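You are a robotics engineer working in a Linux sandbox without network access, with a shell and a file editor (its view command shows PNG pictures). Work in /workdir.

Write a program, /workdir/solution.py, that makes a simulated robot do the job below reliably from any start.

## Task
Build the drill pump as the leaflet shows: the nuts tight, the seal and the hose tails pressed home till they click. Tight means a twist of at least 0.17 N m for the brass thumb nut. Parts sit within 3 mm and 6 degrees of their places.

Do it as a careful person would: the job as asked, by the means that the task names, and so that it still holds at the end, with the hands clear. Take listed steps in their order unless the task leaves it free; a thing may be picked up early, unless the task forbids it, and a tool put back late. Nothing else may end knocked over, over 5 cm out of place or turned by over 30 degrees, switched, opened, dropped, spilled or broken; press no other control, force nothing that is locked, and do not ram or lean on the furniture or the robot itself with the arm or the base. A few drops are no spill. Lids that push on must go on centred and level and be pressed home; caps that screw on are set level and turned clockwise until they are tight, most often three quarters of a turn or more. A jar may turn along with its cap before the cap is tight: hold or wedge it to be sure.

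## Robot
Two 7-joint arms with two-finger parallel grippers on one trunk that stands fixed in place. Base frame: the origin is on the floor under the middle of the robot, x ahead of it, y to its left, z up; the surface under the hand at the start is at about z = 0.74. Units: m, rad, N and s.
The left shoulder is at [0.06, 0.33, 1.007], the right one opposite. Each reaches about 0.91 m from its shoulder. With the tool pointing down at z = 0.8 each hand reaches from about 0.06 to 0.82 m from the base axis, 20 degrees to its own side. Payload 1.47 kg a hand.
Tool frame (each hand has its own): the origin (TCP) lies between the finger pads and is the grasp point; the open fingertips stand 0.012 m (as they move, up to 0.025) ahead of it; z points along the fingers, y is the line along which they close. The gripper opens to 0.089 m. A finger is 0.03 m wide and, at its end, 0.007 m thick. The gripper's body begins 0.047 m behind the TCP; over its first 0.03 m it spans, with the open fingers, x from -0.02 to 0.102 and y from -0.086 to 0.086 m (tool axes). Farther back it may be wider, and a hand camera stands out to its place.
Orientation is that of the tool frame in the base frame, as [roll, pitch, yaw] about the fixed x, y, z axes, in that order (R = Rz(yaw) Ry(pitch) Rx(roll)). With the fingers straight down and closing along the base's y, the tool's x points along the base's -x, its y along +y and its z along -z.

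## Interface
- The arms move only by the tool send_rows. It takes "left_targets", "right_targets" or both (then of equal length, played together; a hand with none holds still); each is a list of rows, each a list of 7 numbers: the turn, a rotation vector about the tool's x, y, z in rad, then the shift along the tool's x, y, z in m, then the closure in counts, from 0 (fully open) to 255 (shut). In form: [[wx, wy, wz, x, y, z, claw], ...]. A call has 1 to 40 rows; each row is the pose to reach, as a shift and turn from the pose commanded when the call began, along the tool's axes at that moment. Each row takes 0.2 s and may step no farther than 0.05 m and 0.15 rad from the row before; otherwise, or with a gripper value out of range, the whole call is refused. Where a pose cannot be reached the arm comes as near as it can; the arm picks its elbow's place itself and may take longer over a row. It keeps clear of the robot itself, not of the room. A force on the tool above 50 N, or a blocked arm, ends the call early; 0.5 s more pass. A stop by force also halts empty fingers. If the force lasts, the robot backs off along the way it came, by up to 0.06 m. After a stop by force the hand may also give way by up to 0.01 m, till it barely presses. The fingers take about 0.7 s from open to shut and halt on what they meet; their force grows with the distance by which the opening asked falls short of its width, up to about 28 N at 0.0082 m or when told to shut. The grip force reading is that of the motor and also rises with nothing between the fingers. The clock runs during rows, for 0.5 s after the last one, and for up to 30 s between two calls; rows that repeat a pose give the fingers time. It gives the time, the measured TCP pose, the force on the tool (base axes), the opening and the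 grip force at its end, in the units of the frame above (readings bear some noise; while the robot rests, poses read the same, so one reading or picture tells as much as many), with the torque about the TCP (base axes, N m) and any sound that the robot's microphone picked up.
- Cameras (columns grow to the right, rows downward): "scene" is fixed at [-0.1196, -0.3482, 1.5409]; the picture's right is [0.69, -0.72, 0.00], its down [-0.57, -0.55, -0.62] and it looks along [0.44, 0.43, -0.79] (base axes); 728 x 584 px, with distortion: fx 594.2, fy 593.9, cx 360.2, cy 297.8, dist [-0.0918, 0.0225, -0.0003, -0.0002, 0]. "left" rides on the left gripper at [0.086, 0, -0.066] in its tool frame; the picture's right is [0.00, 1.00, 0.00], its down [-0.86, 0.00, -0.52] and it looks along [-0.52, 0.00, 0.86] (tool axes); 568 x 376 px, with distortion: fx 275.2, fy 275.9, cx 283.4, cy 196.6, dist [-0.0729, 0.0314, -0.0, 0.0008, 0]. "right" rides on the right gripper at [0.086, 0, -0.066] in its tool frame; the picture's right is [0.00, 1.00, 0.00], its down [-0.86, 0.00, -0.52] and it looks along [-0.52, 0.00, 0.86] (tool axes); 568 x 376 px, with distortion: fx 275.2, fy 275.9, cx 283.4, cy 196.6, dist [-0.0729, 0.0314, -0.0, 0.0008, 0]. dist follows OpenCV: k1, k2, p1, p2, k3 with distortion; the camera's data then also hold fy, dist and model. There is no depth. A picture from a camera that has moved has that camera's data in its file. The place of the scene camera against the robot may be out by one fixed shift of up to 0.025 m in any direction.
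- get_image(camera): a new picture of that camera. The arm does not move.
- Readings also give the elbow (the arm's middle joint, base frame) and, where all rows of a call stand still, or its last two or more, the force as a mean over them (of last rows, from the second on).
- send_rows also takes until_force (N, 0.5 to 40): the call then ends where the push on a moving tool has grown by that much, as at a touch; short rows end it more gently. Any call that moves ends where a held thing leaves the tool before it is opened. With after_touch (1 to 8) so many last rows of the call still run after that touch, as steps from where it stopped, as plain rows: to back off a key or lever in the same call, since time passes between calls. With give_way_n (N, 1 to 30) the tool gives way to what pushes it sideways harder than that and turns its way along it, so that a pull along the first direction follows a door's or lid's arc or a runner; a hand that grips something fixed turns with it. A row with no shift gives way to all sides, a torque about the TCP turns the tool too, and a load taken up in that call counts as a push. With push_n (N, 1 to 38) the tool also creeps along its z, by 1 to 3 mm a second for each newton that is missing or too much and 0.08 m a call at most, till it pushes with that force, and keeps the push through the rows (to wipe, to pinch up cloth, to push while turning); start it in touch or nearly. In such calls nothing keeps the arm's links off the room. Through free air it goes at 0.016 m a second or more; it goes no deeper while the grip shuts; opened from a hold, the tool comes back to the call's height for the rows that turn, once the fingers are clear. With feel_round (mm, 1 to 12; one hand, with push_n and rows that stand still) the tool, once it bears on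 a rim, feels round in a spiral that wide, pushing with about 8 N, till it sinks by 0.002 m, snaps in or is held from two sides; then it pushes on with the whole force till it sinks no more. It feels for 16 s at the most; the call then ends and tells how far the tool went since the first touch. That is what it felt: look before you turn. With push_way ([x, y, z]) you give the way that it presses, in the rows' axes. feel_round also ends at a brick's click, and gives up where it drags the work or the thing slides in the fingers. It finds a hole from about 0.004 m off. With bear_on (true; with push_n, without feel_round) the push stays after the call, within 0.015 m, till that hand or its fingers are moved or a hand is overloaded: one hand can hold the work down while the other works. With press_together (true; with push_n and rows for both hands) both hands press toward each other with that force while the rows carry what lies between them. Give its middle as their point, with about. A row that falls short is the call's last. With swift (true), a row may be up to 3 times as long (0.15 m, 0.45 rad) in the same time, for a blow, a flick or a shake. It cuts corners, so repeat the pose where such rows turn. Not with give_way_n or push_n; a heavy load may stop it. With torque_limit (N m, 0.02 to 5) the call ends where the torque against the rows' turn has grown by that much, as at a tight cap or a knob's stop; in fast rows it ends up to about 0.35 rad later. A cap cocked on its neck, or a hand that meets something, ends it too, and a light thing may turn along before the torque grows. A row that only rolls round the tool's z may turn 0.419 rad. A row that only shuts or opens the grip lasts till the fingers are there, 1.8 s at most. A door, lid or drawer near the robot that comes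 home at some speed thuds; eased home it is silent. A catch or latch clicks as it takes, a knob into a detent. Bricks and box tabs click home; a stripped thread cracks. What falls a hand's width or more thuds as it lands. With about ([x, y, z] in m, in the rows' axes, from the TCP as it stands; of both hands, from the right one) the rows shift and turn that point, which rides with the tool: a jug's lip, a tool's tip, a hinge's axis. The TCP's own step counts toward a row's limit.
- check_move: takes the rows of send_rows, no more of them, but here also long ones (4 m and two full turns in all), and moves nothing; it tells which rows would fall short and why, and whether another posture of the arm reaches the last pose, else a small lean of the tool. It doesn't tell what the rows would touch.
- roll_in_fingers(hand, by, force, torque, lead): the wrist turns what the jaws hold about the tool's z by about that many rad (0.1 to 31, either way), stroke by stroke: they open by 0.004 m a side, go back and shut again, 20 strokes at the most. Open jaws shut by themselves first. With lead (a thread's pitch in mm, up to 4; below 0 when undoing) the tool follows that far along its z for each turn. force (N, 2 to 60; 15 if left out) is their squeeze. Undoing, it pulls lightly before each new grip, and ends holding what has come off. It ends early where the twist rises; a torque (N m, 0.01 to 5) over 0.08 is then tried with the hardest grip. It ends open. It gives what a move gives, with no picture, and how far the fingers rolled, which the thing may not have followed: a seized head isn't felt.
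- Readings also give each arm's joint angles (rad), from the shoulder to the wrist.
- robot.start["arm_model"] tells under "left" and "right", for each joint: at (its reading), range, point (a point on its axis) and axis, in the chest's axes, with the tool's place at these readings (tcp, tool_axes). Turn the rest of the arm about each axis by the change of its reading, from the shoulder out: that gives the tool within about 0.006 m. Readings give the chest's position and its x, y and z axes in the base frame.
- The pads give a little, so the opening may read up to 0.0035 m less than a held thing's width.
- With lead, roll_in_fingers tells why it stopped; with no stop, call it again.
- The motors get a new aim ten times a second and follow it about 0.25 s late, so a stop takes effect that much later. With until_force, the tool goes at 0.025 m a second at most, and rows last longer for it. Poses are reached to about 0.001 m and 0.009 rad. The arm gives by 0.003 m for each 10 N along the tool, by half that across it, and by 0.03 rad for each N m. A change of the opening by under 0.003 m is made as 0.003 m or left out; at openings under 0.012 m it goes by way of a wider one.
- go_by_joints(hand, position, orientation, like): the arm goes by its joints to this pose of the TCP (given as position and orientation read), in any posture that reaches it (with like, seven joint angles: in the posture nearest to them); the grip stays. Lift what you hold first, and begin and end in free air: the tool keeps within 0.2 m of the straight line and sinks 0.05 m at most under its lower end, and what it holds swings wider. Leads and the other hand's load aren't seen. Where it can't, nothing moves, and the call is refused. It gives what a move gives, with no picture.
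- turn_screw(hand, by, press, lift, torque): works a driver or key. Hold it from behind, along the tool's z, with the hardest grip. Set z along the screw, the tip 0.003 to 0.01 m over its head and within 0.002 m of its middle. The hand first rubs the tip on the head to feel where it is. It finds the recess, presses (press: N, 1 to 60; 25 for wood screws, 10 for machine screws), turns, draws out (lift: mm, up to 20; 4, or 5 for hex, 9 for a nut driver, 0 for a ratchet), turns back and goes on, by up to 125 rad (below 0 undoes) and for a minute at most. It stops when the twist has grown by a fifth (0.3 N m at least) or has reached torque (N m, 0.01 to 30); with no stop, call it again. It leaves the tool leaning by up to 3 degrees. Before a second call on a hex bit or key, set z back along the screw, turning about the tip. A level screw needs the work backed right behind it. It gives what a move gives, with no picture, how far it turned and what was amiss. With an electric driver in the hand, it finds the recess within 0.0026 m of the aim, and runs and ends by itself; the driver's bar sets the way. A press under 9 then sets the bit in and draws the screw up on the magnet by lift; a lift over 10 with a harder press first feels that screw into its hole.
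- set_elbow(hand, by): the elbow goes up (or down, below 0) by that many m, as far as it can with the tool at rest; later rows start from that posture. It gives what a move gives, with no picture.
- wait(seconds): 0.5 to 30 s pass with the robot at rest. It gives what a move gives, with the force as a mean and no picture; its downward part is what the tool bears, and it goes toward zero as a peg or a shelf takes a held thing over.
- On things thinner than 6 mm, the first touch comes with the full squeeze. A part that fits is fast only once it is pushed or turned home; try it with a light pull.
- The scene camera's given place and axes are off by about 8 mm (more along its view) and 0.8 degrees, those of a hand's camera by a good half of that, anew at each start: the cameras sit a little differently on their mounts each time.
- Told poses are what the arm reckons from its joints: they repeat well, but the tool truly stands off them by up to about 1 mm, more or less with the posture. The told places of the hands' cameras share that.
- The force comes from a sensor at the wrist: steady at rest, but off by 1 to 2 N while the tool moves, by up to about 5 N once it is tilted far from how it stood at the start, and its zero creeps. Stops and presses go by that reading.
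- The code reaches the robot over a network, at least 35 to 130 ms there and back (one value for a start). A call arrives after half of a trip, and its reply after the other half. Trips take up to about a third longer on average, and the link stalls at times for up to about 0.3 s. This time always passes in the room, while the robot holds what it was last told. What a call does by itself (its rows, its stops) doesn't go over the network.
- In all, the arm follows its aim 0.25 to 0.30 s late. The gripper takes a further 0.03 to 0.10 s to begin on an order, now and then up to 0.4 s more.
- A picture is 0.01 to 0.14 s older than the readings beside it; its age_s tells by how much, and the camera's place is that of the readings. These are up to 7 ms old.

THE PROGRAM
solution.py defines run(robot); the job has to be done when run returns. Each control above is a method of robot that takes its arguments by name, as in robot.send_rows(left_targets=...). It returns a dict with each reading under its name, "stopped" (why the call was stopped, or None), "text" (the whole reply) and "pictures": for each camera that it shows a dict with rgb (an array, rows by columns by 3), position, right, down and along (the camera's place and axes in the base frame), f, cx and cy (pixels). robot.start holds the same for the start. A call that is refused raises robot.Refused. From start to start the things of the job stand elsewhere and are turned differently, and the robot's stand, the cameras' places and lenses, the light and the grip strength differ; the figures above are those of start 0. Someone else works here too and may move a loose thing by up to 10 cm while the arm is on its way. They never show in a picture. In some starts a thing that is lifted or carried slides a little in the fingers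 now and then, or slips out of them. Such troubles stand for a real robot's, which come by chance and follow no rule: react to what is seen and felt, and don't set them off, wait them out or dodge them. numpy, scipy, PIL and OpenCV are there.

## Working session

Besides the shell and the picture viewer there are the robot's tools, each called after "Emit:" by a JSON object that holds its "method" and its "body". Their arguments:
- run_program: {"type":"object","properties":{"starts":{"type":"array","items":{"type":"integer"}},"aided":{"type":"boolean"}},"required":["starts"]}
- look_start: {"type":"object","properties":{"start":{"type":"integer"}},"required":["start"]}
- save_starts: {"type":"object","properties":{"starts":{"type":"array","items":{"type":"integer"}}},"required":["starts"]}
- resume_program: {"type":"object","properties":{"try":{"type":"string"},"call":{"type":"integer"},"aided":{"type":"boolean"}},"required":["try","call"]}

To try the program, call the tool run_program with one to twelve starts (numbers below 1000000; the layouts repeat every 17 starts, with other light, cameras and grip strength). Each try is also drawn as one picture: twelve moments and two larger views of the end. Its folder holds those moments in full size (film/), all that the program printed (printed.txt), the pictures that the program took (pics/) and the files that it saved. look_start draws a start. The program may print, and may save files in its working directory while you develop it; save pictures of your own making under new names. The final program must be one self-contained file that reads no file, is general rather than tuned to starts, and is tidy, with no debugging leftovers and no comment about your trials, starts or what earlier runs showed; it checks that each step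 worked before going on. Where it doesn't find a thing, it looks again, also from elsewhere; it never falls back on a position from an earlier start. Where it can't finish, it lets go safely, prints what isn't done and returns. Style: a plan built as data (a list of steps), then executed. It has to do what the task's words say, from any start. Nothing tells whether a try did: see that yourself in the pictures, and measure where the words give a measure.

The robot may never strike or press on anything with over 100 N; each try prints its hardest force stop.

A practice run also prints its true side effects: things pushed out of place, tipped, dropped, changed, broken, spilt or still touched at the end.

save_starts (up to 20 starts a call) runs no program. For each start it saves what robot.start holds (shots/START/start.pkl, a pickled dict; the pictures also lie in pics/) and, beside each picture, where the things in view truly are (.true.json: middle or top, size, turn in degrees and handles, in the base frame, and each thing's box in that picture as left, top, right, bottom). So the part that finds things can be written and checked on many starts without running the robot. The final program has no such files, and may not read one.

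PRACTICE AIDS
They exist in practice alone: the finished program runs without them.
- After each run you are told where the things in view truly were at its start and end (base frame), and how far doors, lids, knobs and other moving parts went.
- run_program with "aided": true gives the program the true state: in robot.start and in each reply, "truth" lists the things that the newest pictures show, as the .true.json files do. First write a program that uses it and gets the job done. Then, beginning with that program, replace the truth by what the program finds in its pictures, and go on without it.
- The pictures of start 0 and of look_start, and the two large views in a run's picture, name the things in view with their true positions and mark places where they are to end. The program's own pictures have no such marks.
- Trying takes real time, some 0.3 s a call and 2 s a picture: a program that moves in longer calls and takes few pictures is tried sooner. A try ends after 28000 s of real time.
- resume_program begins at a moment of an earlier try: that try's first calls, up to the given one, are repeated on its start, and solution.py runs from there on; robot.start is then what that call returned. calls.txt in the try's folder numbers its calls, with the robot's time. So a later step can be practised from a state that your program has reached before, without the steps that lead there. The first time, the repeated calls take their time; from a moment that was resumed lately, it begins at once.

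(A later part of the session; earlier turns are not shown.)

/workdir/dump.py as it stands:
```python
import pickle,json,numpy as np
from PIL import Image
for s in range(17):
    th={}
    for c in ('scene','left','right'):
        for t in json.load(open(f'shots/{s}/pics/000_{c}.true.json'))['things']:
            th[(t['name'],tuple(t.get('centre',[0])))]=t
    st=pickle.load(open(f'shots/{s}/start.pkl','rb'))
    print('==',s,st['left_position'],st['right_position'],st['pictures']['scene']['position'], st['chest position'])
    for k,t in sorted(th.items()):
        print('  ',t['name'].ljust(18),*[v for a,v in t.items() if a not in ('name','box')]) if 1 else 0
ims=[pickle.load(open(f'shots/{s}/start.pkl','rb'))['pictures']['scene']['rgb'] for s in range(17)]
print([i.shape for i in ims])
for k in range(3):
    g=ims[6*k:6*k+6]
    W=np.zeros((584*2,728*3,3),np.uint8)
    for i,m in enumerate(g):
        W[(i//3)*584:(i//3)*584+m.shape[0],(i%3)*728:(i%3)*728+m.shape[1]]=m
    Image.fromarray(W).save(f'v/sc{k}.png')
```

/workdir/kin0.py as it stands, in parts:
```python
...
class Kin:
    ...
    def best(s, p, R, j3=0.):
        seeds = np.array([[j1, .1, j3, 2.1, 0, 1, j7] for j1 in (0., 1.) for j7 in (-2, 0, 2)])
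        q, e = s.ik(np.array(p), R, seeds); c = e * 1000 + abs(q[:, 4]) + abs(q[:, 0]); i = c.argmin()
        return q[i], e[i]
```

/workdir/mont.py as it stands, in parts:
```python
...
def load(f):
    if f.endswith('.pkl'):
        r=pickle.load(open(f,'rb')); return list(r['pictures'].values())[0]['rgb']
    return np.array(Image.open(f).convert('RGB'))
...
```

View /workdir/start0/pics/000_scene.png

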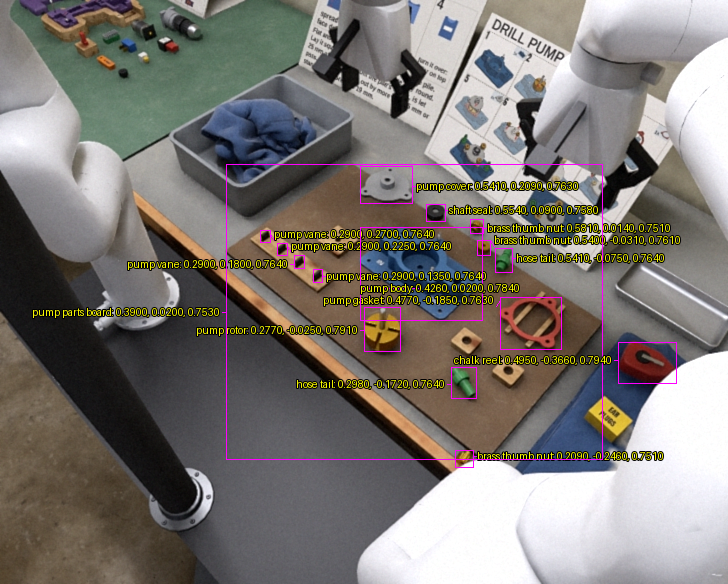

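```bash
cd /workdir && python3 dump.py | grep -v -E "vane|chalk|leaflet|tub|shirt|tray|ear" | cut -c1-170
```

```text
== 0 [0.439, 0.1461, 1.044] [0.4286, -0.1754, 1.0776] [-0.1196 -0.3482  1.5409] [-0.0001, 0.0001, 1.0069]
   brass thumb nut    [0.209, -0.246, 0.751] [0.024, 0.023, 0.018] 98.0 90 [0.735, 0.768]
   brass thumb nut    [0.54, -0.031, 0.761] [0.024, 0.023, 0.018] 85.0 0 [0.752, 0.77]
   brass thumb nut    [0.581, 0.014, 0.751] [0.024, 0.023, 0.018] 97.0 90 [0.74, 0.763]
   hose tail          [0.298, -0.172, 0.764] [0.025, 0.025, 0.05] -110.0 90 [0.752, 0.777]
   hose tail          [0.541, -0.075, 0.764] [0.025, 0.025, 0.05] 17.0 90 [0.752, 0.777]
   pump body          [0.426, 0.02, 0.784] [0.19, 0.118, 0.064] -90.0 0 [0.752, 0.816]
   pump cover         [0.541, 0.209, 0.763] [0.101, 0.099, 0.022] 65.0 0 [0.752, 0.774]
   pump gasket        [0.477, -0.185, 0.763] [0.101, 0.099, 0.003] -90.0 0 [0.762, 0.765]
   pump parts board   [0.39, 0.02, 0.753] [0.58, 0.33, 0.026] -90.0 0 [0.74, 0.766]
   pump rotor         [0.277, -0.025, 0.791] [0.056, 0.056, 0.079] 117.0 0 [0.752, 0.831]
   shaft seal         [0.554, 0.09, 0.758] [0.035, 0.033, 0.013] 69.0 0 [0.752, 0.765]
== 1 [0.4391, 0.3104, 1.0029] [0.4583, -0.0649, 1.0245] [0.14   0.1894 1.7097] [-0.0001, 0.0001, 1.0068]
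   brass thumb nut    [0.31, -0.157, 0.751] [0.024, 0.023, 0.018] 87.0 90 [0.736, 0.766]
   brass thumb nut    [0.406, -0.169, 0.761] [0.024, 0.023, 0.018] -110.0 0 [0.752, 0.77]
   brass thumb nut    [0.67, -0.054, 0.751] [0.024, 0.023, 0.018] 92.0 90 [0.735, 0.768]
   hose tail          [0.304, -0.085, 0.752] [0.025, 0.025, 0.05] -144.0 90 [0.738, 0.767]
   hose tail          [0.334, -0.13, 0.764] [0.025, 0.025, 0.05] -76.0 102 [0.744, 0.784]
   pump body          [0.526, 0.07, 0.784] [0.19, 0.118, 0.064] -90.0 0 [0.752, 0.816]
   pump cover         [0.625, 0.253, 0.763] [0.101, 0.099, 0.022] -88.0 0 [0.752, 0.774]
   pump gasket        [0.577, -0.135, 0.763] [0.101, 0.099, 0.003] -90.0 0 [0.762, 0.765]
   pump parts board   [0.49, 0.07, 0.753] [0.58, 0.33, 0.026] -90.0 0 [0.74, 0.766]
   pump rotor         [0.302, 0.107, 0.779] [0.056, 0.056, 0.079] 17.0 17 [0.731, 0.827]
   shaft seal         [0.664, 0.147, 0.754] [0.035, 0.033, 0.013] -168.0 31 [0.738, 0.77]
== 2 [0.4544, 0.4023, 1.0238] [0.4618, -0.0194, 1.096] [0.1887 0.1849 1.7648] [-0.0, 0.0001, 1.007]
   brass thumb nut    [0.208, -0.137, 0.751] [0.024, 0.023, 0.018] -91.0 90 [0.735, 0.768]
   brass thumb nut    [0.247, 0.01, 0.761] [0.024, 0.023, 0.018] -37.0 0 [0.752, 0.77]
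   brass thumb nut    [0.252, 0.135, 0.761] [0.024, 0.023, 0.018] -30.0 0 [0.752, 0.77]
   hose tail          [0.321, -0.192, 0.764] [0.025, 0.025, 0.05] 75.0 90 [0.752, 0.777]
   hose tail          [0.408, -0.055, 0.764] [0.025, 0.025, 0.05] -99.0 90 [0.752, 0.777]
   pump body          [0.426, 0.07, 0.784] [0.19, 0.118, 0.064] -90.0 0 [0.752, 0.816]
   pump cover         [0.507, 0.231, 0.763] [0.101, 0.099, 0.022] -94.0 0 [0.752, 0.774]
   pump gasket        [0.477, -0.135, 0.763] [0.101, 0.099, 0.003] -90.0 0 [0.762, 0.765]
   pump rotor         [0.439, 0.344, 0.791] [0.056, 0.056, 0.079] 119.0 0 [0.752, 0.831]
   shaft seal         [0.338, 0.334, 0.758] [0.035, 0.033, 0.013] -77.0 0 [0.752, 0.765]
== 3 [0.4525, 0.0972, 1.0523] [0.4125, -0.209, 1.0687] [ 0.2472 -0.1874  2.1255] [-0.0002, 0.0001, 1.0071]
   brass thumb nut    [0.327, -0.305, 0.761] [0.024, 0.023, 0.018] -3.0 0 [0.752, 0.77]
   brass thumb nut    [0.327, -0.24, 0.761] [0.024, 0.023, 0.018] -120.0 0 [0.752, 0.77]
   brass thumb nut    [0.613, -0.05, 0.761] [0.024, 0.023, 0.018] 114.0 0 [0.752, 0.77]
   hose tail          [0.388, -0.085, 0.765] [0.025, 0.025, 0.05] -22.0 90 [0.747, 0.782]
   hose tail          [0.717, -0.243, 0.752] [0.025, 0.025, 0.05] 14.0 102 [0.734, 0.77]
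   pump body          [0.526, -0.08, 0.784] [0.19, 0.118, 0.064] -90.0 0 [0.752, 0.816]
   pump cover         [0.632, 0.129, 0.763] [0.101, 0.099, 0.022] 130.0 0 [0.752, 0.774]
   pump gasket        [0.577, -0.285, 0.763] [0.101, 0.099, 0.003] -90.0 0 [0.762, 0.765]
   pump parts board   [0.49, -0.08, 0.753] [0.58, 0.33, 0.026] -90.0 0 [0.74, 0.766]
   pump rotor         [0.332, 0.133, 0.791] [0.056, 0.056, 0.079] 8.0 0 [0.752, 0.831]
   shaft seal         [0.449, 0.202, 0.758] [0.035, 0.033, 0.013] -30.0 0 [0.752, 0.765]
== 4 [0.5281, 0.3469, 1.0387] [0.3816, -0.0862, 1.0701] [0.2788 0.0456 1.8004] [-0.0, 0.0, 1.0068]
   brass thumb nut    [0.209, -0.157, 0.751] [0.024, 0.023, 0.018] 89.0 90 [0.735, 0.768]
   brass thumb nut    [0.295, 0.089, 0.761] [0.024, 0.023, 0.018] 75.0 0 [0.752, 0.77]
   brass thumb nut    [0.554, -0.032, 0.761] [0.024, 0.023, 0.018] 151.0 0 [0.752, 0.77]
   hose tail          [0.321, -0.039, 0.764] [0.025, 0.025, 0.05] 87.0 90 [0.752, 0.777]
   hose tail          [0.385, -0.108, 0.764] [0.025, 0.025, 0.05] 36.0 90 [0.752, 0.777]
   pump body          [0.426, 0.07, 0.784] [0.19, 0.118, 0.064] -90.0 0 [0.752, 0.816]
   pump cover         [0.512, 0.269, 0.763] [0.101, 0.099, 0.022] -105.0 0 [0.752, 0.774]
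   pump gasket        [0.477, -0.135, 0.763] [0.101, 0.099, 0.003] -90.0 0 [0.762, 0.765]
   pump rotor         [0.532, 0.072, 0.791] [0.056, 0.056, 0.079] -107.0 0 [0.752, 0.831]
   shaft seal         [0.356, 0.354, 0.758] [0.035, 0.033, 0.013] -142.0 0 [0.752, 0.765]
== 5 [0.3792, 0.2646, 1.0657] [0.4559, -0.0806, 1.0499] [0.2268 0.154  1.7408] [-0.0001, 0.0001, 1.0071]
   brass thumb nut    [0.272, 0.015, 0.761] [0.024, 0.023, 0.018] -105.0 0 [0.752, 0.77]
   brass thumb nut    [0.278, -0.029, 0.761] [0.024, 0.023, 0.018] -62.0 0 [0.752, 0.77]
   brass thumb nut    [0.549, -0.076, 0.761] [0.024, 0.023, 0.018] -44.0 0 [0.752, 0.77]
   hose tail          [0.28, -0.14, 0.764] [0.025, 0.025, 0.05] 47.0 90 [0.752, 0.777]
   hose tail          [0.546, -0.136, 0.764] [0.025, 0.025, 0.05] 117.0 90 [0.752, 0.777]
   pump body          [0.426, -0.03, 0.784] [0.19, 0.118, 0.064] -90.0 0 [0.752, 0.816]
   pump cover         [0.541, 0.2, 0.763] [0.101, 0.099, 0.022] -123.0 0 [0.752, 0.774]
   pump gasket        [0.477, -0.235, 0.763] [0.101, 0.099, 0.003] -90.0 0 [0.762, 0.765]
   pump parts board   [0.39, -0.03, 0.753] [0.58, 0.33, 0.026] -90.0 0 [0.74, 0.766]
   pump rotor         [0.37, 0.167, 0.791] [0.056, 0.056, 0.079] -170.0 18 [0.743, 0.839]
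   shaft seal         [0.531, 0.022, 0.758] [0.035, 0.033, 0.013] 141.0 0 [0.752, 0.765]
== 6 [0.4314, 0.2627, 1.0111] [0.4567, -0.0683, 0.9995] [0.1004 0.0156 1.7271] [0.0, 0.0, 1.0069]
   brass thumb nut    [0.348, -0.22, 0.761] [0.024, 0.023, 0.018] -90.0 0 [0.752, 0.77]
   brass thumb nut    [0.384, -0.006, 0.761] [0.024, 0.023, 0.018] 31.0 0 [0.752, 0.77]
   brass thumb nut    [0.651, -0.025, 0.761] [0.024, 0.023, 0.018] 55.0 0 [0.752, 0.77]
   hose tail          [0.358, -0.068, 0.764] [0.025, 0.025, 0.05] -116.0 90 [0.752, 0.777]
   hose tail          [0.419, -0.076, 0.764] [0.025, 0.025, 0.05] 1.0 90 [0.752, 0.777]
   pump body          [0.526, 0.02, 0.784] [0.19, 0.118, 0.064] -90.0 0 [0.752, 0.816]
   pump cover         [0.595, 0.262, 0.763] [0.101, 0.099, 0.022] 143.0 0 [0.752, 0.774]
   pump gasket        [0.577, -0.185, 0.763] [0.101, 0.099, 0.003] -90.0 0 [0.762, 0.765]
   pump parts board   [0.49, 0.02, 0.753] [0.58, 0.33, 0.026] -90.0 0 [0.74, 0.766]
   pump rotor         [0.328, 0.183, 0.791] [0.056, 0.056, 0.079] 9.0 0 [0.752, 0.831]
   shaft seal         [0.466, 0.295, 0.758] [0.035, 0.033, 0.013] 163.0 0 [0.752, 0.765]
== 7 [0.4097, 0.2153, 1.0536] [0.443, -0.1336, 1.0238] [0.0451 0.018  2.0673] [0.0001, -0.0001, 1.007]
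   brass thumb nut    [0.281, -0.173, 0.761] [0.024, 0.023, 0.018] -2.0 0 [0.752, 0.77]
   brass thumb nut    [0.339, -0.17, 0.761] [0.024, 0.023, 0.018] 37.0 0 [0.752, 0.77]
   brass thumb nut    [0.359, 0.1, 0.761] [0.024, 0.023, 0.018] -112.0 0 [0.752, 0.77]
   hose tail          [0.28, -0.064, 0.764] [0.025, 0.025, 0.05] 99.0 90 [0.752, 0.777]
   hose tail          [0.312, 0.027, 0.764] [0.025, 0.025, 0.05] -80.0 90 [0.752, 0.777]
   pump body          [0.476, 0.02, 0.784] [0.19, 0.118, 0.064] -90.0 0 [0.752, 0.816]
   pump cover         [0.59, 0.199, 0.763] [0.101, 0.099, 0.022] 125.0 0 [0.752, 0.774]
   pump gasket        [0.527, -0.185, 0.763] [0.101, 0.099, 0.003] -90.0 0 [0.762, 0.765]
   pump parts board   [0.44, 0.02, 0.753] [0.58, 0.33, 0.026] -90.0 0 [0.74, 0.766]
   pump rotor         [0.284, 0.138, 0.791] [0.056, 0.056, 0.079] 89.0 0 [0.752, 0.831]
   shaft seal         [0.284, 0.308, 0.755] [0.035, 0.033, 0.013] 22.0 34 [0.739, 0.772]
== 8 [0.3613, 0.1519, 1.0826] [0.4351, -0.1584, 1.0026] [ 0.3839 -0.2924  1.7384] [-0.0002, -0.0001, 1.0069]
   brass thumb nut    [0.34, -0.229, 0.761] [0.024, 0.023, 0.018] -151.0 0 [0.752, 0.77]
   brass thumb nut    [0.428, -0.238, 0.761] [0.024, 0.023, 0.018] 20.0 0 [0.752, 0.77]
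   brass thumb nut    [0.635, 0.0, 0.761] [0.024, 0.023, 0.018] -8.0 0 [0.752, 0.77]
   hose tail          [0.369, 0.051, 0.765] [0.025, 0.025, 0.05] -91.0 90 [0.75, 0.779]
   hose tail          [0.703, -0.188, 0.752] [0.025, 0.025, 0.05] 133.0 102 [0.73, 0.774]
   pump body          [0.526, 0.02, 0.784] [0.19, 0.118, 0.064] -90.0 0 [0.752, 0.816]
   pump cover         [0.588, 0.263, 0.763] [0.101, 0.099, 0.022] 33.0 0 [0.752, 0.774]
   pump gasket        [0.577, -0.185, 0.763] [0.101, 0.099, 0.003] -90.0 0 [0.762, 0.765]
   pump parts board   [0.49, 0.02, 0.753] [0.58, 0.33, 0.026] -90.0 0 [0.74, 0.766]
   pump rotor         [0.336, -0.012, 0.791] [0.056, 0.056, 0.079] 114.0 0 [0.752, 0.831]
   shaft seal         [0.627, 0.084, 0.758] [0.035, 0.033, 0.013] -20.0 0 [0.752, 0.765]
== 9 [0.4424, 0.1351, 1.0626] [0.4035, -0.2259, 1.0533] [ 0.0752 -0.0329  1.6801] [-0.0001, 0.0, 1.007]
   brass thumb nut    [0.21, -0.254, 0.751] [0.024, 0.023, 0.018] 95.0 90 [0.736, 0.766]
   brass thumb nut    [0.52, -0.074, 0.761] [0.024, 0.023, 0.018] 4.0 0 [0.752, 0.77]
   brass thumb nut    [0.526, -0.181, 0.761] [0.024, 0.023, 0.018] 51.0 0 [0.752, 0.77]
   hose tail          [0.292, -0.255, 0.765] [0.025, 0.025, 0.05] -23.0 90 [0.748, 0.781]
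   hose tail          [0.3, -0.141, 0.765] [0.025, 0.025, 0.05] -72.0 90 [0.747, 0.782]
   pump body          [0.426, -0.08, 0.784] [0.19, 0.118, 0.064] -90.0 0 [0.752, 0.816]
   pump cover         [0.499, 0.113, 0.763] [0.101, 0.099, 0.022] 78.0 0 [0.752, 0.774]
   pump gasket        [0.477, -0.285, 0.763] [0.101, 0.099, 0.003] -90.0 0 [0.762, 0.765]
   pump parts board   [0.39, -0.08, 0.753] [0.58, 0.33, 0.026] -90.0 0 [0.74, 0.766]
   pump rotor         [0.345, 0.131, 0.791] [0.056, 0.056, 0.079] 165.0 17 [0.742, 0.84]
   shaft seal         [0.284, -0.034, 0.758] [0.035, 0.033, 0.013] -137.0 0 [0.752, 0.765]
== 10 [0.4414, 0.1391, 1.0415] [0.3595, -0.1554, 1.0919] [0.1697 0.1395 2.0674] [-0.0001, -0.0, 1.0071]
   brass thumb nut    [0.259, -0.259, 0.751] [0.024, 0.023, 0.018] 89.0 90 [0.735, 0.768]
   brass thumb nut    [0.351, -0.222, 0.761] [0.024, 0.023, 0.018] -118.0 0 [0.752, 0.77]
   brass thumb nut    [0.597, 0.051, 0.761] [0.024, 0.023, 0.018] -153.0 0 [0.752, 0.77]
   hose tail          [0.341, 0.011, 0.764] [0.025, 0.025, 0.05] -9.0 90 [0.752, 0.777]
   hose tail          [0.6, -0.106, 0.764] [0.025, 0.025, 0.05] -111.0 90 [0.752, 0.777]
   pump body          [0.476, -0.03, 0.784] [0.19, 0.118, 0.064] -90.0 0 [0.752, 0.816]
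   pump cover         [0.598, 0.203, 0.763] [0.101, 0.099, 0.022] 12.0 0 [0.752, 0.774]
   pump gasket        [0.527, -0.235, 0.763] [0.101, 0.099, 0.003] -90.0 0 [0.762, 0.765]
   pump parts board   [0.44, -0.03, 0.753] [0.58, 0.33, 0.026] -90.0 0 [0.74, 0.766]
   pump rotor         [0.315, -0.066, 0.791] [0.056, 0.056, 0.079] -96.0 0 [0.752, 0.831]
   shaft seal         [0.276, 0.065, 0.758] [0.035, 0.033, 0.013] -177.0 0 [0.752, 0.765]
== 11 [0.4233, 0.1877, 1.0239] [0.4294, -0.1736, 1.0383] [ 0.1942 -0.3005  1.9991] [0.0002, -0.0003, 1.0068]
   brass thumb nut    [0.413, -0.025, 0.761] [0.024, 0.023, 0.018] -21.0 0 [0.752, 0.77]
   brass thumb nut    [0.449, -0.198, 0.761] [0.024, 0.023, 0.018] 37.0 0 [0.752, 0.77]
   brass thumb nut    [0.521, -0.241, 0.761] [0.024, 0.023, 0.018] 175.0 0 [0.752, 0.77]
   hose tail          [0.349, -0.186, 0.752] [0.025, 0.025, 0.05] 177.0 102 [0.73, 0.774]
   hose tail          [0.432, 0.044, 0.764] [0.025, 0.025, 0.05] 98.0 90 [0.752, 0.777]
   pump body          [0.576, 0.02, 0.784] [0.19, 0.118, 0.064] -90.0 0 [0.752, 0.816]
   pump cover         [0.665, 0.229, 0.763] [0.101, 0.099, 0.022] 158.0 0 [0.752, 0.774]
   pump gasket        [0.627, -0.185, 0.763] [0.101, 0.099, 0.003] -90.0 0 [0.762, 0.765]
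   pump parts board   [0.54, 0.02, 0.753] [0.58, 0.33, 0.026] -90.0 0 [0.74, 0.766]
   pump rotor         [0.525, 0.17, 0.796] [0.056, 0.056, 0.079] -90.0 0 [0.757, 0.836]
   shaft seal         [0.367, 0.223, 0.755] [0.035, 0.033, 0.013] -121.0 33 [0.736, 0.773]
== 12 [0.3631, 0.1466, 1.0839] [0.4413, -0.1405, 1.027] [ 0.2455 -0.7029  1.3286] [0.0002, -0.0002, 1.007]
   brass thumb nut    [0.328, -0.194, 0.761] [0.024, 0.023, 0.018] -122.0 0 [0.752, 0.77]
   brass thumb nut    [0.362, -0.085, 0.761] [0.024, 0.023, 0.018] -45.0 0 [0.752, 0.77]
   brass thumb nut    [0.387, -0.147, 0.761] [0.024, 0.023, 0.018] 178.0 0 [0.752, 0.77]
   hose tail          [0.308, -0.297, 0.754] [0.025, 0.025, 0.05] -149.0 107 [0.732, 0.776]
   hose tail          [0.395, -0.23, 0.764] [0.025, 0.025, 0.05] -154.0 102 [0.744, 0.784]
   pump body          [0.526, -0.03, 0.784] [0.19, 0.118, 0.064] -90.0 0 [0.752, 0.816]
   pump cover         [0.654, 0.187, 0.764] [0.101, 0.099, 0.022] 110.0 14 [0.737, 0.79]
   pump gasket        [0.577, -0.235, 0.763] [0.101, 0.099, 0.003] -90.0 0 [0.762, 0.765]
   pump parts board   [0.49, -0.03, 0.753] [0.58, 0.33, 0.026] -90.0 0 [0.74, 0.766]
   pump rotor         [0.471, 0.209, 0.791] [0.056, 0.056, 0.079] 71.0 0 [0.752, 0.831]
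   shaft seal         [0.411, 0.043, 0.758] [0.035, 0.033, 0.013] -5.0 0 [0.752, 0.765]
== 13 [0.4023, 0.2282, 1.0718] [0.4602, -0.0505, 1.0355] [ 0.086  -0.086   2.0096] [-0.0001, 0.0, 1.0072]
   brass thumb nut    [0.365, 0.121, 0.761] [0.024, 0.023, 0.018] 143.0 0 [0.752, 0.77]
   brass thumb nut    [0.396, -0.063, 0.761] [0.024, 0.023, 0.018] 5.0 0 [0.752, 0.77]
   brass thumb nut    [0.416, 0.035, 0.761] [0.024, 0.023, 0.018] -60.0 0 [0.752, 0.77]
   hose tail          [0.358, 0.073, 0.764] [0.025, 0.025, 0.05] 43.0 90 [0.752, 0.777]
   hose tail          [0.491, -0.13, 0.764] [0.025, 0.025, 0.05] 53.0 90 [0.752, 0.777]
   pump body          [0.526, 0.07, 0.784] [0.19, 0.118, 0.064] -90.0 0 [0.752, 0.816]
   pump cover         [0.658, 0.179, 0.763] [0.101, 0.099, 0.022] 171.0 12 [0.739, 0.786]
   pump gasket        [0.577, -0.135, 0.763] [0.101, 0.099, 0.003] -90.0 0 [0.762, 0.765]
   pump parts board   [0.49, 0.07, 0.753] [0.58, 0.33, 0.026] -90.0 0 [0.74, 0.766]
   pump rotor         [0.544, 0.237, 0.791] [0.056, 0.056, 0.079] 136.0 0 [0.752, 0.831]
   shaft seal         [0.328, 0.272, 0.758] [0.035, 0.033, 0.013] 93.0 0 [0.752, 0.765]
== 14 [0.3651, 0.2847, 1.0885] [0.4621, -0.0203, 1.0858] [0.3021 0.1375 1.7202] [0.0, 0.0002, 1.0068]
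   brass thumb nut    [0.279, -0.029, 0.761] [0.024, 0.023, 0.018] 3.0 0 [0.752, 0.77]
   brass thumb nut    [0.289, 0.067, 0.761] [0.024, 0.023, 0.018] -161.0 0 [0.752, 0.77]
   brass thumb nut    [0.352, 0.04, 0.761] [0.024, 0.023, 0.018] 118.0 0 [0.752, 0.77]
   hose tail          [0.313, -0.174, 0.764] [0.025, 0.025, 0.05] 146.0 90 [0.752, 0.777]
   hose tail          [0.579, 0.073, 0.764] [0.025, 0.025, 0.05] 113.0 90 [0.752, 0.777]
   pump body          [0.476, 0.07, 0.784] [0.19, 0.118, 0.064] -90.0 0 [0.752, 0.816]
   pump cover         [0.572, 0.32, 0.763] [0.101, 0.099, 0.022] -169.0 0 [0.752, 0.774]
   pump gasket        [0.527, -0.135, 0.763] [0.101, 0.099, 0.003] -90.0 0 [0.762, 0.765]
   pump parts board   [0.44, 0.07, 0.753] [0.58, 0.33, 0.026] -90.0 0 [0.74, 0.766]
   pump rotor         [0.425, 0.22, 0.796] [0.056, 0.056, 0.079] -90.0 0 [0.757, 0.836]
   shaft seal         [0.28, 0.232, 0.758] [0.035, 0.033, 0.013] -165.0 0 [0.752, 0.765]
== 15 [0.3676, 0.1338, 1.0825] [0.4065, -0.2214, 1.0559] [ 0.1138 -0.2636  2.0621] [0.0001, -0.0, 1.0071]
   brass thumb nut    [0.228, -0.18, 0.761] [0.024, 0.023, 0.018] -63.0 0 [0.752, 0.77]
   brass thumb nut    [0.255, -0.051, 0.761] [0.024, 0.023, 0.018] 151.0 0 [0.752, 0.77]
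   brass thumb nut    [0.53, 0.006, 0.761] [0.024, 0.023, 0.018] 7.0 0 [0.752, 0.77]
   hose tail          [0.316, -0.029, 0.764] [0.025, 0.025, 0.05] 65.0 90 [0.752, 0.777]
   hose tail          [0.528, -0.043, 0.764] [0.025, 0.025, 0.05] 35.0 90 [0.752, 0.777]
   pump body          [0.426, -0.03, 0.784] [0.19, 0.118, 0.064] -90.0 0 [0.752, 0.816]
   pump cover         [0.506, 0.145, 0.763] [0.101, 0.099, 0.022] 76.0 0 [0.752, 0.774]
   pump gasket        [0.477, -0.235, 0.763] [0.101, 0.099, 0.003] -90.0 0 [0.762, 0.765]
   pump rotor         [0.581, -0.131, 0.782] [0.056, 0.056, 0.079] 13.0 39 [0.731, 0.833]
   shaft seal         [0.387, 0.245, 0.758] [0.035, 0.033, 0.013] 100.0 0 [0.752, 0.765]
== 16 [0.3868, 0.2545, 1.1069] [0.4387, -0.1486, 1.0701] [0.4067 0.2214 1.7562] [0.0, 0.0001, 1.007]
   brass thumb nut    [0.381, -0.048, 0.761] [0.024, 0.023, 0.018] 14.0 0 [0.752, 0.77]
   brass thumb nut    [0.444, -0.053, 0.761] [0.024, 0.023, 0.018] 85.0 0 [0.752, 0.77]
   brass thumb nut    [0.694, -0.08, 0.761] [0.024, 0.023, 0.018] -40.0 0 [0.752, 0.77]
   hose tail          [0.481, -0.16, 0.764] [0.025, 0.025, 0.05] 47.0 90 [0.752, 0.777]
   hose tail          [0.68, 0.001, 0.764] [0.025, 0.025, 0.05] -28.0 90 [0.752, 0.777]
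   pump body          [0.576, -0.03, 0.784] [0.19, 0.118, 0.064] -90.0 0 [0.752, 0.816]
   pump cover         [0.656, 0.178, 0.763] [0.101, 0.099, 0.022] -136.0 0 [0.752, 0.774]
   pump gasket        [0.627, -0.235, 0.763] [0.101, 0.099, 0.003] -90.0 0 [0.762, 0.765]
   pump parts board   [0.54, -0.03, 0.753] [0.58, 0.33, 0.026] -90.0 0 [0.74, 0.766]
   pump rotor         [0.431, 0.023, 0.791] [0.056, 0.056, 0.079] -152.0 0 [0.752, 0.831]
   shaft seal         [0.684, 0.062, 0.758] [0.035, 0.033, 0.013] 117.0 0 [0.752, 0.765]
[(584, 728, 3), (584, 728, 3), (584, 728, 3), (584, 728, 3), (584, 728, 3), (584, 728, 3), (584, 728, 3), (584, 728, 3), (584, 728, 3), (584, 728, 3), (584, 728, 3), (584
```

```bash
cd /workdir && cat solution.py | head -120; python3 - <<'E'
import pickle
s=pickle.load(open('shots/0/start.pkl','rb'))
print(s.keys()); print(s['arm_model']); print(s['text'][:1500])
E
```

```text
import numpy as np, pickle, time
from scipy.spatial.transform import Rotation as Rot
def Rz(a): return Rot.from_rotvec([0,0,a]).as_matrix()
def Ry(a): return Rot.from_rotvec([0,a,0]).as_matrix()
def Rx(a): return Rot.from_rotvec([a,0,0]).as_matrix()
DOWN=np.diag([-1.,1,-1])
D=np.radians
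def ori(yaw,lean=0): return Rz(D(yaw))@Ry(D(-lean))@DOWN
class Bot:
    def __init__(s,robot):
        s.r=robot; s.last=robot.start; s.claw={'left':0,'right':0}; s.n=0
        s.cmd={h:s.pose(h) for h in ('left','right')}
    def pose(s,h):
        return np.array(s.last[h+'_position']),Rot.from_euler('xyz',s.last[h+'_orientation']).as_matrix()
    def rows(s,h,p,R,claw,step=0.04,turn=0.13):
        p0,R0=s.cmd[h]
        d=R0.T@(np.array(p)-p0); w=Rot.from_matrix(R0.T@R).as_rotvec()
        n=int(max(1,np.ceil(np.linalg.norm(d)/step),np.ceil(np.linalg.norm(w)/turn)))
        return [[*map(float,w*k/n),*map(float,d*k/n),claw] for k in range(1,n+1)]
    def rep(s,h,tag):
        q,Q=s.pose(h); p,R=s.cmd[h]
        print(h[0],tag,np.round(p,4),'err',np.round((q-p)*1000,1),np.round(1000*Rot.from_matrix(Q@R.T).as_rotvec()),'F',s.last[h+'_force'],'T',s.last[h+'_torque'],'w',s.last[h+'_gripper_width'],s.last['stopped'],'t',s.last['time_s'],np.round(s.last[h+'_joint angles'],2), [l for l in s.last['text'].split('\n') if not l.startswith(('left','right','chest','time'))])
    def go(s,h,p,R=None,claw=None,step=0.04,hold=0,**kw):
        if R is None: R=s.cmd[h][1]
        if claw is not None: s.claw[h]=claw
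        rows=s.rows(h,p,R,s.claw[h],step)
        rows+=[rows[-1]]*hold
        s.last=s.r.send_rows(**{h+'_targets':rows[:40]},**kw)
        s.cmd[h]=(np.array(p,float),R)
        s.rep(h,'go')
        if s.last['stopped'] or np.linalg.norm(s.pose(h)[0]-p)>0.004: s.cmd[h]=s.pose(h)
        return s.last
    def wait(s,h,t=0.5):
        s.last=s.r.wait(seconds=t); s.rep(h,'wait')
    def snap(s,c,name):
        r=s.r.get_image(camera=c); r['state']={k:v for k,v in s.last.items() if k!='pictures'}
        pickle.dump(r,open(f'{name}.pkl','wb'))
        return r
    def view(s,h,target,dist,R,name,ang=0):
        a=np.arctan2(.52,.86)+D(ang)
        along=R@np.array([-np.sin(a),0,np.cos(a)])
        s.go(h,np.array(target)-dist*along-R@np.array([0.086,0,-0.066]),R)
        s.wait(h)
        return s.snap(h,name)
def spin(axis, angles):
    k = np.array([[0, -axis[2], axis[1]], [axis[2], 0, -axis[0]], [-axis[1], axis[0], 0]])
    return np.eye(3) + np.sin(angles)[:, None, None] * k + (1 - np.cos(angles))[:, None, None] * (k @ k)
class Kin:
    def __init__(s, start, hand):
        m = start['arm_model'][hand]; o = np.array(start['chest position'])
        s.at = np.array(m['at']); s.lim = np.array(m['range']); s.pt = np.array(m['point']) + o
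        s.ax = np.array(m['axis']); s.ax /= np.linalg.norm(s.ax, axis=1)[:, None]
        s.tcp = np.array(m['tcp']) + o; s.R = Rot.from_matrix(np.array(m['tool_axes']).T).as_matrix()
    def fk(s, q):
        n = len(q); R = np.tile(np.eye(3), (n, 1, 1)); t = np.zeros((n, 3)); P = []; A = []
        for j in range(7):
            p = R @ s.pt[j] + t; P.append(p); A.append(R @ s.ax[j])
            R = R @ spin(s.ax[j], q[:, j] - s.at[j]); t = p - R @ s.pt[j]
        return R @ s.tcp + t, R @ s.R, np.stack(P, 1), np.stack(A, 1)
    def ik(s, p, R, q, it=60):
        q = q.copy(); lo, hi = s.lim[:, 0] + .12, s.lim[:, 1] - .12
        for i in range(it):
            x, X, P, A = s.fk(q)
            e = np.c_[p - x, 0.3 * Rot.from_matrix(R @ X.transpose(0, 2, 1)).as_rotvec()]
            J = np.concatenate([np.cross(A, x[:, None] - P), 0.3 * A], 2).transpose(0, 2, 1)
            J[:, :, 2] = 0
            d = (J.transpose(0, 2, 1) @ np.linalg.solve(J @ J.transpose(0, 2, 1) + 1e-4 * np.eye(6), e[..., None]))[..., 0]
            q = np.clip(q + d * np.minimum(1, .4 / (abs(d).max(1, keepdims=True) + 1e-9)), lo, hi)
        return q, np.linalg.norm(e, axis=1)
    def best(s, p, R, j3=0.):
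        seeds = np.array([[j1, .1, j3, 2.1, 0, 1, j7] for j1 in (0., 1.) for j7 in (-2, 0, 2)])
        q, e = s.ik(np.array(p), R, seeds); c = e * 1000 + abs(q[:, 4]) + abs(q[:, 0]); i = c.argmin()
        return q[i], e[i]
def run(robot):
    b=Bot(robot); t0=time.time(); K={h:Kin(robot.start,h) for h in ('left','right')}
    def jgo(h,p,R,j3=0.):
        q,e=K[h].best(p,R,j3); print('  ik',np.round(q,2),round(e,4))
        try: b.last=robot.go_by_joints(hand=h,position=list(map(float,p)),orientation=Rot.from_matrix(R).as_euler('xyz').tolist(),like=q.tolist())
        except robot.Refused as x: print('REFUSED',x); return
        b.cmd[h]=(np.array(p,float),R); b.rep(h,'jgo')
    def cam(target,dist,R):
        return np.array(target)-dist*R@np.array([-0.5166,0,0.8562])-R@np.array([0.0864,0,-0.0664]),R
    jgo('right',[0.4,-0.2,1.1],ori(-90))
    jgo('left',[0.45,0.1,0.95],ori(90))
    jgo('right',*cam([0.45,0.1,0.98],0.26,ori(90,55)))
    b.snap('right','g0')
    b.go('left',[0.45,0.1,0.95],claw=180,hold=4); b.snap('right','g1'); b.snap('left','g1l')
    jgo('left',[0.45,0.1,0.95],ori(180)); b.snap('right','g2')
    jgo('left',[0.45,0.1,0.95],ori(270)); b.snap('right','g3')
    for c in (255,240,230,220,200,150,100,50,0):
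        b.go('left',[0.45,0.1,0.95],claw=c); print(c,b.last['left_gripper_force'])
    b.snap('right','g4')
    jgo('right',[0.3,-0.4,1.1],ori(-90))
    jgo('left',[0.42,0.02,0.9],ori(180))
    b.wait('left')
    p=np.array([0.42,0.02,0.9])
    for d in ([.3,0,0],[.3,0,0],[.3,0,0],[.3,0,0],[-.3,0,0],[-.3,0,0],[-.3,0,0],[0,.3,0],[0,.3,0],[0,.3,0],[0,-.3,0],[0,-.3,0],[0,-.3,0],[0,0,-20],[0,0,-5],[0,0,-5],[0,0,-5],[0,0,5],[0,0,30]):
        p=p+np.array(d)/1000; b.go('left',p)
    for k in range(4): b.wait('left',1)
    b.go('left',[0.33,0.08,0.82],claw=255)
    b.go('left',[0.33,0.08,0.76],until_force=4); print(b.last['text']); b.wait('left')
    b.go('left',[0.33,0.08,0.80],claw=0)
    b.go('left',[0.33,0.06,0.80],ori(90))
    b.go('left',[0.33,0.06,0.75],until_force=4); b.wait('left')
    b.last=robot.send_rows(left_targets=[[0,0,0,0,0,0,0]]*3); b.rep('left','still')
    b.last=robot.send_rows(left_targets=[[0,0,0,0,0,-0.02,0]]); b.rep('left','up20')
    print(robot.check_move(left_targets=[[0,0,0,0,0,-0.1,0],[0,0,0,0,-0.7,-0.1,0]]))
    print('real',time.time()-t0)
dict_keys(['stopped', 'text', 'time_s', 'left_position', 'left_orientation', 'left_force', 'left_torque', 'left_gripper_width', 'left_gripper_force', 'left_joint angles', 'left_elbow', 'right_position', 'right_orientation', 'right_force', 'right_torque', 'right_gripper_width', 'right_gripper_force', 'right_joint angles', 'right_elbow', 'chest position', 'chest axes', 'pictures', 'arm_model'])
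{'left': {'at': [0.70424, -0.20089, -0.22811, 2.0272, -0.04677, 1.31057, -2.64889], 'range': [[-3.05433, 3.05433], [-2.02458, 2.05949], [-3.05433, 3.05433], [-0.05236, 3.15905], [-3.05433, 3.05433], [-1.65806, 3.10669], [-3.05433, 3.05433]], 'point': [[0.06, 0.33, 0.0], [0.06, 0.33, 0.0], [0.0155, 0.3678, 0.2871], [0.0613, 0.3444, 0.2973], [0.3722, 0.1817, 0.284], [0.3722, 0.1817, 0.284], [0.4392, 0.1458, 0.1869]], 'axis': [[0.0, 0.0, -1.0], [0.6474, 0.7622, 0.0], [0.152, -0.1291, -0.9799], [0.4617, 0.8859, -0.0451], [-0.8515, 0.4569, 0.2574], [0.4729, 0.8811, 0.0001], [0.0001, -0.0002, 1.0]], 'slides': [False, False, False, False, False, False, False], 'tcp': [0.4392, 0.1458, 0.0371], 'tool_axes': [[-1.0, -0.0002, 0.0001], [-0.0002, 1.0, 0.0002], [-0.0001, 0.0002, -1.0]]}, 'right': {'at': [1.45665, -0.45117, -0.84195, 1.98968, -0.33475, 1.46887, -2.43753], 'range': [[-3.05433, 3.05433], [-2.02458, 2.05949], [-3.05433, 3.05433], [-0.05236, 3.15905], [-3.05433, 3.05433], [-1.65806, 3.10669], [-3.05433, 3.05433]], 'point': [[0.06, -0.33, 0.0], [0.06, -0.33, 0.0], [0.0454, -0.4569, 0.2637], [0.0879, -0.4301, 0.2789], [0.3701, -0.2246, 0.3173], [0.3701, -0.2246, 0.3173], [0.4283, -0.1756, 0.2204]], 'axis': [[0.0, 0.0, 1.0], [-0.9935, 0.1139, 0.0], [-0.0497, -0.4332, 0.8999], [-0.5852, 0.7428, 0.3253], [0.7596, 0.6426, -0.1007], [-0.646, 0.7633, -0.0017], [0.0019, -0.0006, -1.0]], 'slides': [False, False, False, False, False, False, False], 'tcp': [0.4286, -0.1757, 0.0706], 'tool_axes': [[-1.0, 0.0018, -0.0019], [0.0018, 1.0, -0.0006], [0.0019, -0.0006, -1.0]]}}
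time_s: 0.0
left_position: [0.439, 0.1461, 1.044]
left_orientation: [3.141, 0.0, 3.142]
left_force: [0.0, 0.0, 0.0]
left_torque: [0.0, 0.0, 0.0]
left_gripper_width: 0.0888
left_gripper_force: 0.1
left_joint angles: [0.703, -0.201, -0.229, 2.026, -0.047, 1.311, -2.649]
left_elbow: [0.0608, 0.3441, 1.304]
right_position: [0.4286, -0.1754, 1.0776]
right_orientation: [-3.142, 0.002, 3.14]
right_force: [0.0, 0.0, 0.0]
right_torque: [0.0, 0.0, 0.0]
right_gripper_width: 0.0888
right_gripper_force: 0.0
right_joint angles: [1.457, -0.452, -0.841, 1.99, -0.335, 1.47, -2.438]
right_elbow: [0.0881, -0.4301, 1.286]
chest position: [-0.0001, 0.0001, 1.0069]
chest axes: [[1.0, 0.0004, 0.0], [-0.0004, 1.0, 0.0], [0.0, 0.0, 1.0]]
```

```bash
cd /workdir && mkdir -p src && cat > ph0.py <<'E'
import numpy as np, pickle, time
from scipy.spatial.transform import Rotation as Rot
def Rz(a): return Rot.from_rotvec([0,0,np.radians(a)]).as_matrix()
def Ry(a): return Rot.from_rotvec([0,np.radians(a),0]).as_matrix()
def Rx(a): return Rot.from_rotvec([np.radians(a),0,0]).as_matrix()
DOWN=np.diag([-1.,1,-1])
def ori(yaw,lean=0): return Rz(yaw)@Ry(-lean)@DOWN
def tipz(w): return 12+np.sqrt(55**2-(w/2-9)**2)-42.04
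E
cat kin0.py >> ph0.py
cat >> ph0.py <<'E'
class H:
    def __init__(s,robot,h):
        s.r=robot; s.h=h; s.last=robot.start; s.K=Kin(ST,h); s.p,s.R=s.pose(); s.w=s.last[h+'_gripper_width']*1000
        if s.last[h+'_gripper_force']>10: s.w=0
    def pose(s): return 1000*np.array(s.last[s.h+'_position']),Rot.from_euler('xyz',s.last[s.h+'_orientation']).as_matrix()
    def claw(s): return int(np.clip(round((88.9-s.w)/.3486),0,255))
    def rep(s,tag):
        q,Q=s.pose(); h=s.h
        print(h[0],tag,'at',np.round(q,1),'err',np.round(q-s.p,1),np.round(1000*Rot.from_matrix(Q@s.R.T).as_rotvec()),'F',s.last[h+'_force'],'T',s.last[h+'_torque'],'w',s.last[h+'_gripper_width'],s.last[h+'_gripper_force'],'t',s.last['time_s'],[l for l in s.last['text'].split('\n') if l and not l.startswith(('left','right','chest','time'))],{k:v for k,v in s.last.items() if not k.startswith(('left','right','chest','time','text','pictures','truth','stopped'))})
    def go(s,p=None,R=None,w=None,step=40,hold=0,d=None,**kw):
        if R is None: R=s.R
        if p is None: p=s.p
        if d is not None: p=s.p+d
        if w is not None: s.w=w
        p=np.array(p,float); dd=s.R.T@(p-s.p); v=Rot.from_matrix(s.R.T@R).as_rotvec()
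        n=int(max(1,np.ceil(np.linalg.norm(dd)/step),np.ceil(np.linalg.norm(v)/.13)))
        rows=[[*map(float,v*k/n),*map(float,dd*k/n/1000),s.claw()] for k in range(1,n+1)]; rows+=[rows[-1]]*hold
        s.last=s.r.send_rows(**{s.h+'_targets':rows[:40]},**kw); s.p,s.R=p,R; s.rep('go'+str(kw or ''))
        if s.last['stopped'] or np.linalg.norm(s.pose()[0]-p)>4 or 'push_n' in kw: s.p=s.pose()[0]
        return s.last
    def jgo(s,p,R):
        p=np.array(p,float); q,e=s.K.best(p/1000,R)
        s.last=s.r.go_by_joints(hand=s.h,position=list(map(float,p/1000)),orientation=Rot.from_matrix(R).as_euler('xyz').tolist(),like=q.tolist())
        s.p,s.R=p,R; s.rep('jgo %.3f'%e)
    def wait(s,t=.5): s.last=s.r.wait(seconds=t); s.rep('wait')
    def snap(s,name,c=None):
        r=s.r.get_image(camera=c or s.h); r['state']={k:v for k,v in s.last.items() if k!='pictures'}
        pickle.dump(r,open(name+'.pkl','wb')); s.truth=r.get('truth',[]); return r
    def show(s,*names):
        for t in s.truth:
            if any(n in t['name'] for n in names): print('   TRUTH',{k:v for k,v in t.items() if k not in('box','size')})
    def cam(s,target,dist,R): s.jgo(np.array(target)-dist*R@np.array([-0.5166,0,0.8562])-R@np.array([86.4,0,-66.4]),R)
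E
python3 - <<'E'
import pickle
s=pickle.load(open('/workdir/shots/0/start.pkl','rb'))
open('/workdir/ph0.py','a').write('ST='+repr({k:s[k] for k in('arm_model','chest position')})+'\n')
E
cat > tA.py <<'E'
def run(robot):
    L=H(robot,'left'); R=H(robot,'right'); B=np.array([425,20,752.])
    R.jgo([300,-450,1000],ori(-90+180))
    # rotor
    L.jgo([277,-25,900],ori(117-90+180)); L.go(w=40); L.snap('a0'); L.show('rotor')
    L.go([277,-25,752+33+10+24.3],until_force=5); L.go(w=0); L.go(d=[0,0,70]); L.wait(); L.snap('a1'); L.show('rotor')
    L.jgo(B+[-1.5,0,130],ori(180)); L.snap('a2'); L.show('rotor','body')
    L.go(B+[-1.5,0,67.3+25],until_force=4); L.go(B+[0,0,67.3+25]); L.go(B+[0,0,67.3+5],until_force=4); L.wait(); L.snap('a3'); L.show('rotor','body')
    if L.pose()[0][2]>752+67.3+9:
        L.go(hold=2,push_n=8,feel_round=3); L.wait()
    L.go(w=30); L.go(d=[0,0,60]); L.snap('a4'); L.show('rotor','body')
    # vanes
    for k,a in enumerate((0,90,180,270)):
        v=np.array([290,135+45*k,776.])
        L.jgo(v+[4.5,0,70],ori(180)); L.go(w=20); L.go(v+[4.5,0,24.2-9],until_force=5); L.go(w=0); L.go(d=[0,0,90]); L.snap(f'v{k}a'); L.show('vane')
        o=ori(180+a) if a!=180 else ori(180); 
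        if a==180: continue
        c=B+Rz(a)@[18.3+4.5,0,0]
        L.jgo(c+[0,0,40+24+15.2+40],o); L.go(c+[0,0,40+24+15.2-13],until_force=3); L.wait(); L.snap(f'v{k}b'); L.show('vane','rotor')
        L.go(w=14); L.go(d=[0,0,60]); L.snap(f'v{k}c'); L.show('vane','rotor','body')
        if k==1: break
E
cat ph0.py tA.py > solution.py
```

```text
(no output)
```

Emit:
{"method": "run_program", "body": {"starts": [0], "aided": true}}

```text
start 0: the program ran to its end; ended at 63 s after 45 calls; force stops 0; side effects: none; picture: runs/005_start0/film.png
truly, at the start (base frame, m): pump rotor middle [0.277, -0.025, 0.791], turned 117.0 degrees; pump vane middle [0.29, 0.27, 0.764], turned 0.0 degrees; pump vane middle [0.29, 0.225, 0.764], turned 0.0 degrees; pump vane middle [0.29, 0.18, 0.764], turned 0.0 degrees; pump vane middle [0.29, 0.135, 0.764], turned 0.0 degrees; pump gasket middle [0.477, -0.185, 0.763], turned -90.0 degrees; pump cover middle [0.541, 0.209, 0.763], turned 65.0 degrees; brass thumb nut middle [0.54, -0.031, 0.761], turned 85.0 degrees; brass thumb nut middle [0.581, 0.014, 0.751], turned 97.0 degrees; brass thumb nut middle [0.209, -0.246, 0.751], turned 98.0 degrees; shaft seal middle [0.554, 0.09, 0.758], turned 69.0 degrees; hose tail middle [0.541, -0.075, 0.764], turned 17.0 degrees; hose tail middle [0.298, -0.172, 0.764], turned -110.0 degrees; pump body middle [0.426, 0.02, 0.784], turned -90.0 degrees; pump parts board middle [0.39, 0.02, 0.753], turned -90.0 degrees; chalk reel middle [0.495, -0.366, 0.794], turned -78.0 degrees
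truly, at the end (base frame, m): pump rotor middle [0.425, 0.02, 0.798], turned 90.0 degrees; pump vane middle [0.29, 0.27, 0.764], turned 0.0 degrees; pump vane middle [0.29, 0.225, 0.764], turned 0.0 degrees; pump vane middle [0.425, 0.038, 0.78], turned 90.0 degrees; pump vane middle [0.443, 0.02, 0.78], turned 0.0 degrees; pump gasket middle [0.477, -0.185, 0.763], turned -90.0 degrees; pump cover middle [0.541, 0.209, 0.763], turned 65.0 degrees; brass thumb nut middle [0.54, -0.031, 0.761], turned 85.0 degrees; brass thumb nut middle [0.581, 0.014, 0.751], turned 97.0 degrees; brass thumb nut middle [0.209, -0.246, 0.751], turned 98.0 degrees; shaft seal middle [0.554, 0.09, 0.758], turned 69.0 degrees; hose tail middle [0.539, -0.069, 0.765], turned 106.0 degrees; hose tail middle [0.292, -0.169, 0.765], turned 160.0 degrees; pump body middle [0.426, 0.02, 0.784], turned -90.0 degrees; pump parts board middle [0.39, 0.02, 0.753], turned -90.0 degrees; earplug box middle [0.375, -0.365, 0.791], turned -98.0 degrees
. 0. 4.] F [0.0, 0.1, -0.1] T [-0.03, 0.0, -0.01] w 0.005 26.2 t 54.1 [] {}
   TRUTH {'name': 'pump vane', 'centre': [0.29, 0.27, 0.764], 'yaw': 0.0, 'tilt': 0, 'foot_top_z': [0.752, 0.776]}
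   TRUTH {'name': 'pump vane', 'centre': [0.29, 0.225, 0.764], 'yaw': 0.0, 'tilt': 0, 'foot_top_z': [0.752, 0.776]}
   TRUTH {'name': 'pump vane', 'centre': [0.29, 0.18, 0.854], 'yaw': 0.0, 'tilt': 1, 'foot_top_z': [0.842, 0.865]}
   TRUTH {'name': 'pump vane', 'centre': [0.443, 0.02, 0.78], 'yaw': 0.0, 'tilt': 0, 'foot_top_z': [0.768, 0.792]}
l jgo 0.000 at [425.2  43.  871.1] err [ 0.2  0.2 -0.1] [-4.  0. -4.] F [-0.1, 0.2, -0.3] T [-0.03, 0.0, 0.01] w 0.005 26.5 t 57.0 [] {}
l go{'until_force': 3} at [424.9  42.9 818.3] err [-0.1  0.1  0.1] [-4.  0. -4.] F [-0.2, 0.2, 0.1] T [-0.05, -0.02, 0.0] w 0.005 26.0 t 59.8 [] {}
l wait at [424.8  42.9 818.3] err [-0.2  0.1  0.1] [-4.  0. -4.] F [-0.2, 0.3, -0.1] T [-0.06, -0.03, 0.01] w 0.005 26.1 t 60.9 [] {}
   TRUTH {'name': 'pump rotor', 'centre': [0.425, 0.02, 0.798], 'yaw': 90.0, 'tilt': 0, 'foot_top_z': [0.759, 0.838]}
   TRUTH {'name': 'pump vane', 'centre': [0.29, 0.27, 0.764], 'yaw': 0.0, 'tilt': 0, 'foot_top_z': [0.752, 0.776]}
   TRUTH {'name': 'pump vane', 'centre': [0.29, 0.225, 0.764], 'yaw': 0.0, 'tilt': 0, 'foot_top_z': [0.752, 0.776]}
   TRUTH {'name': 'pump vane', 'centre': [0.425, 0.038, 0.791], 'yaw': 90.0, 'tilt': 0, 'foot_top_z': [0.779, 0.803]}
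   TRUTH {'name': 'pump vane', 'centre': [0.443, 0.02, 0.78], 'yaw': 0.0, 'tilt': 0, 'foot_top_z': [0.768, 0.792]}
l go at [424.9  42.9 818.4] err [-0.1  0.1  0.2] [-4.  0. -4.] F [-0.2, 0.3, -0.1] T [-0.05, -0.02, 0.01] w 0.0139 0.0 t 62.1 [] {}
l go at [424.2  43.1 877.9] err [-0.8  0.3 -0.3] [-4.  0. -4.] F [-0.4, 0.3, -0.6] T [-0.04, -0.05, 0.0] w 0.0139 0.0 t 63.2 [] {}
   TRUTH {'name': 'pump rotor', 'centre': [0.425, 0.02, 0.798], 'yaw': 90.0, 'tilt': 0, 'foot_top_z': [0.759, 0.838]}
   TRUTH {'name': 'pump vane', 'centre': [0.29, 0.27, 0.764], 'yaw': 0.0, 'tilt': 0, 'foot_top_z': [0.752, 0.776]}
   TRUTH {'name': 'pump vane', 'centre': [0.29, 0.225, 0.764], 'yaw': 0.0, 'tilt': 0, 'foot_top_z': [0.752, 0.776]}
   TRUTH {'name': 'pump vane', 'centre': [0.425, 0.038, 0.78], 'yaw': 90.0, 'tilt': 0, 'foot_top_z': [0.768, 0.792]}
   TRUTH {'name': 'pump vane', 'centre': [0.443, 0.02, 0.78], 'yaw': 0.0, 'tilt': 0, 'foot_top_z': [0.768, 0.792]}
   TRUTH {'name': 'pump body', 'centre': [0.426, 0.02, 0.784], 'yaw': -90.0, 'tilt': 0, 'foot_top_z': [0.752, 0.816]}
```

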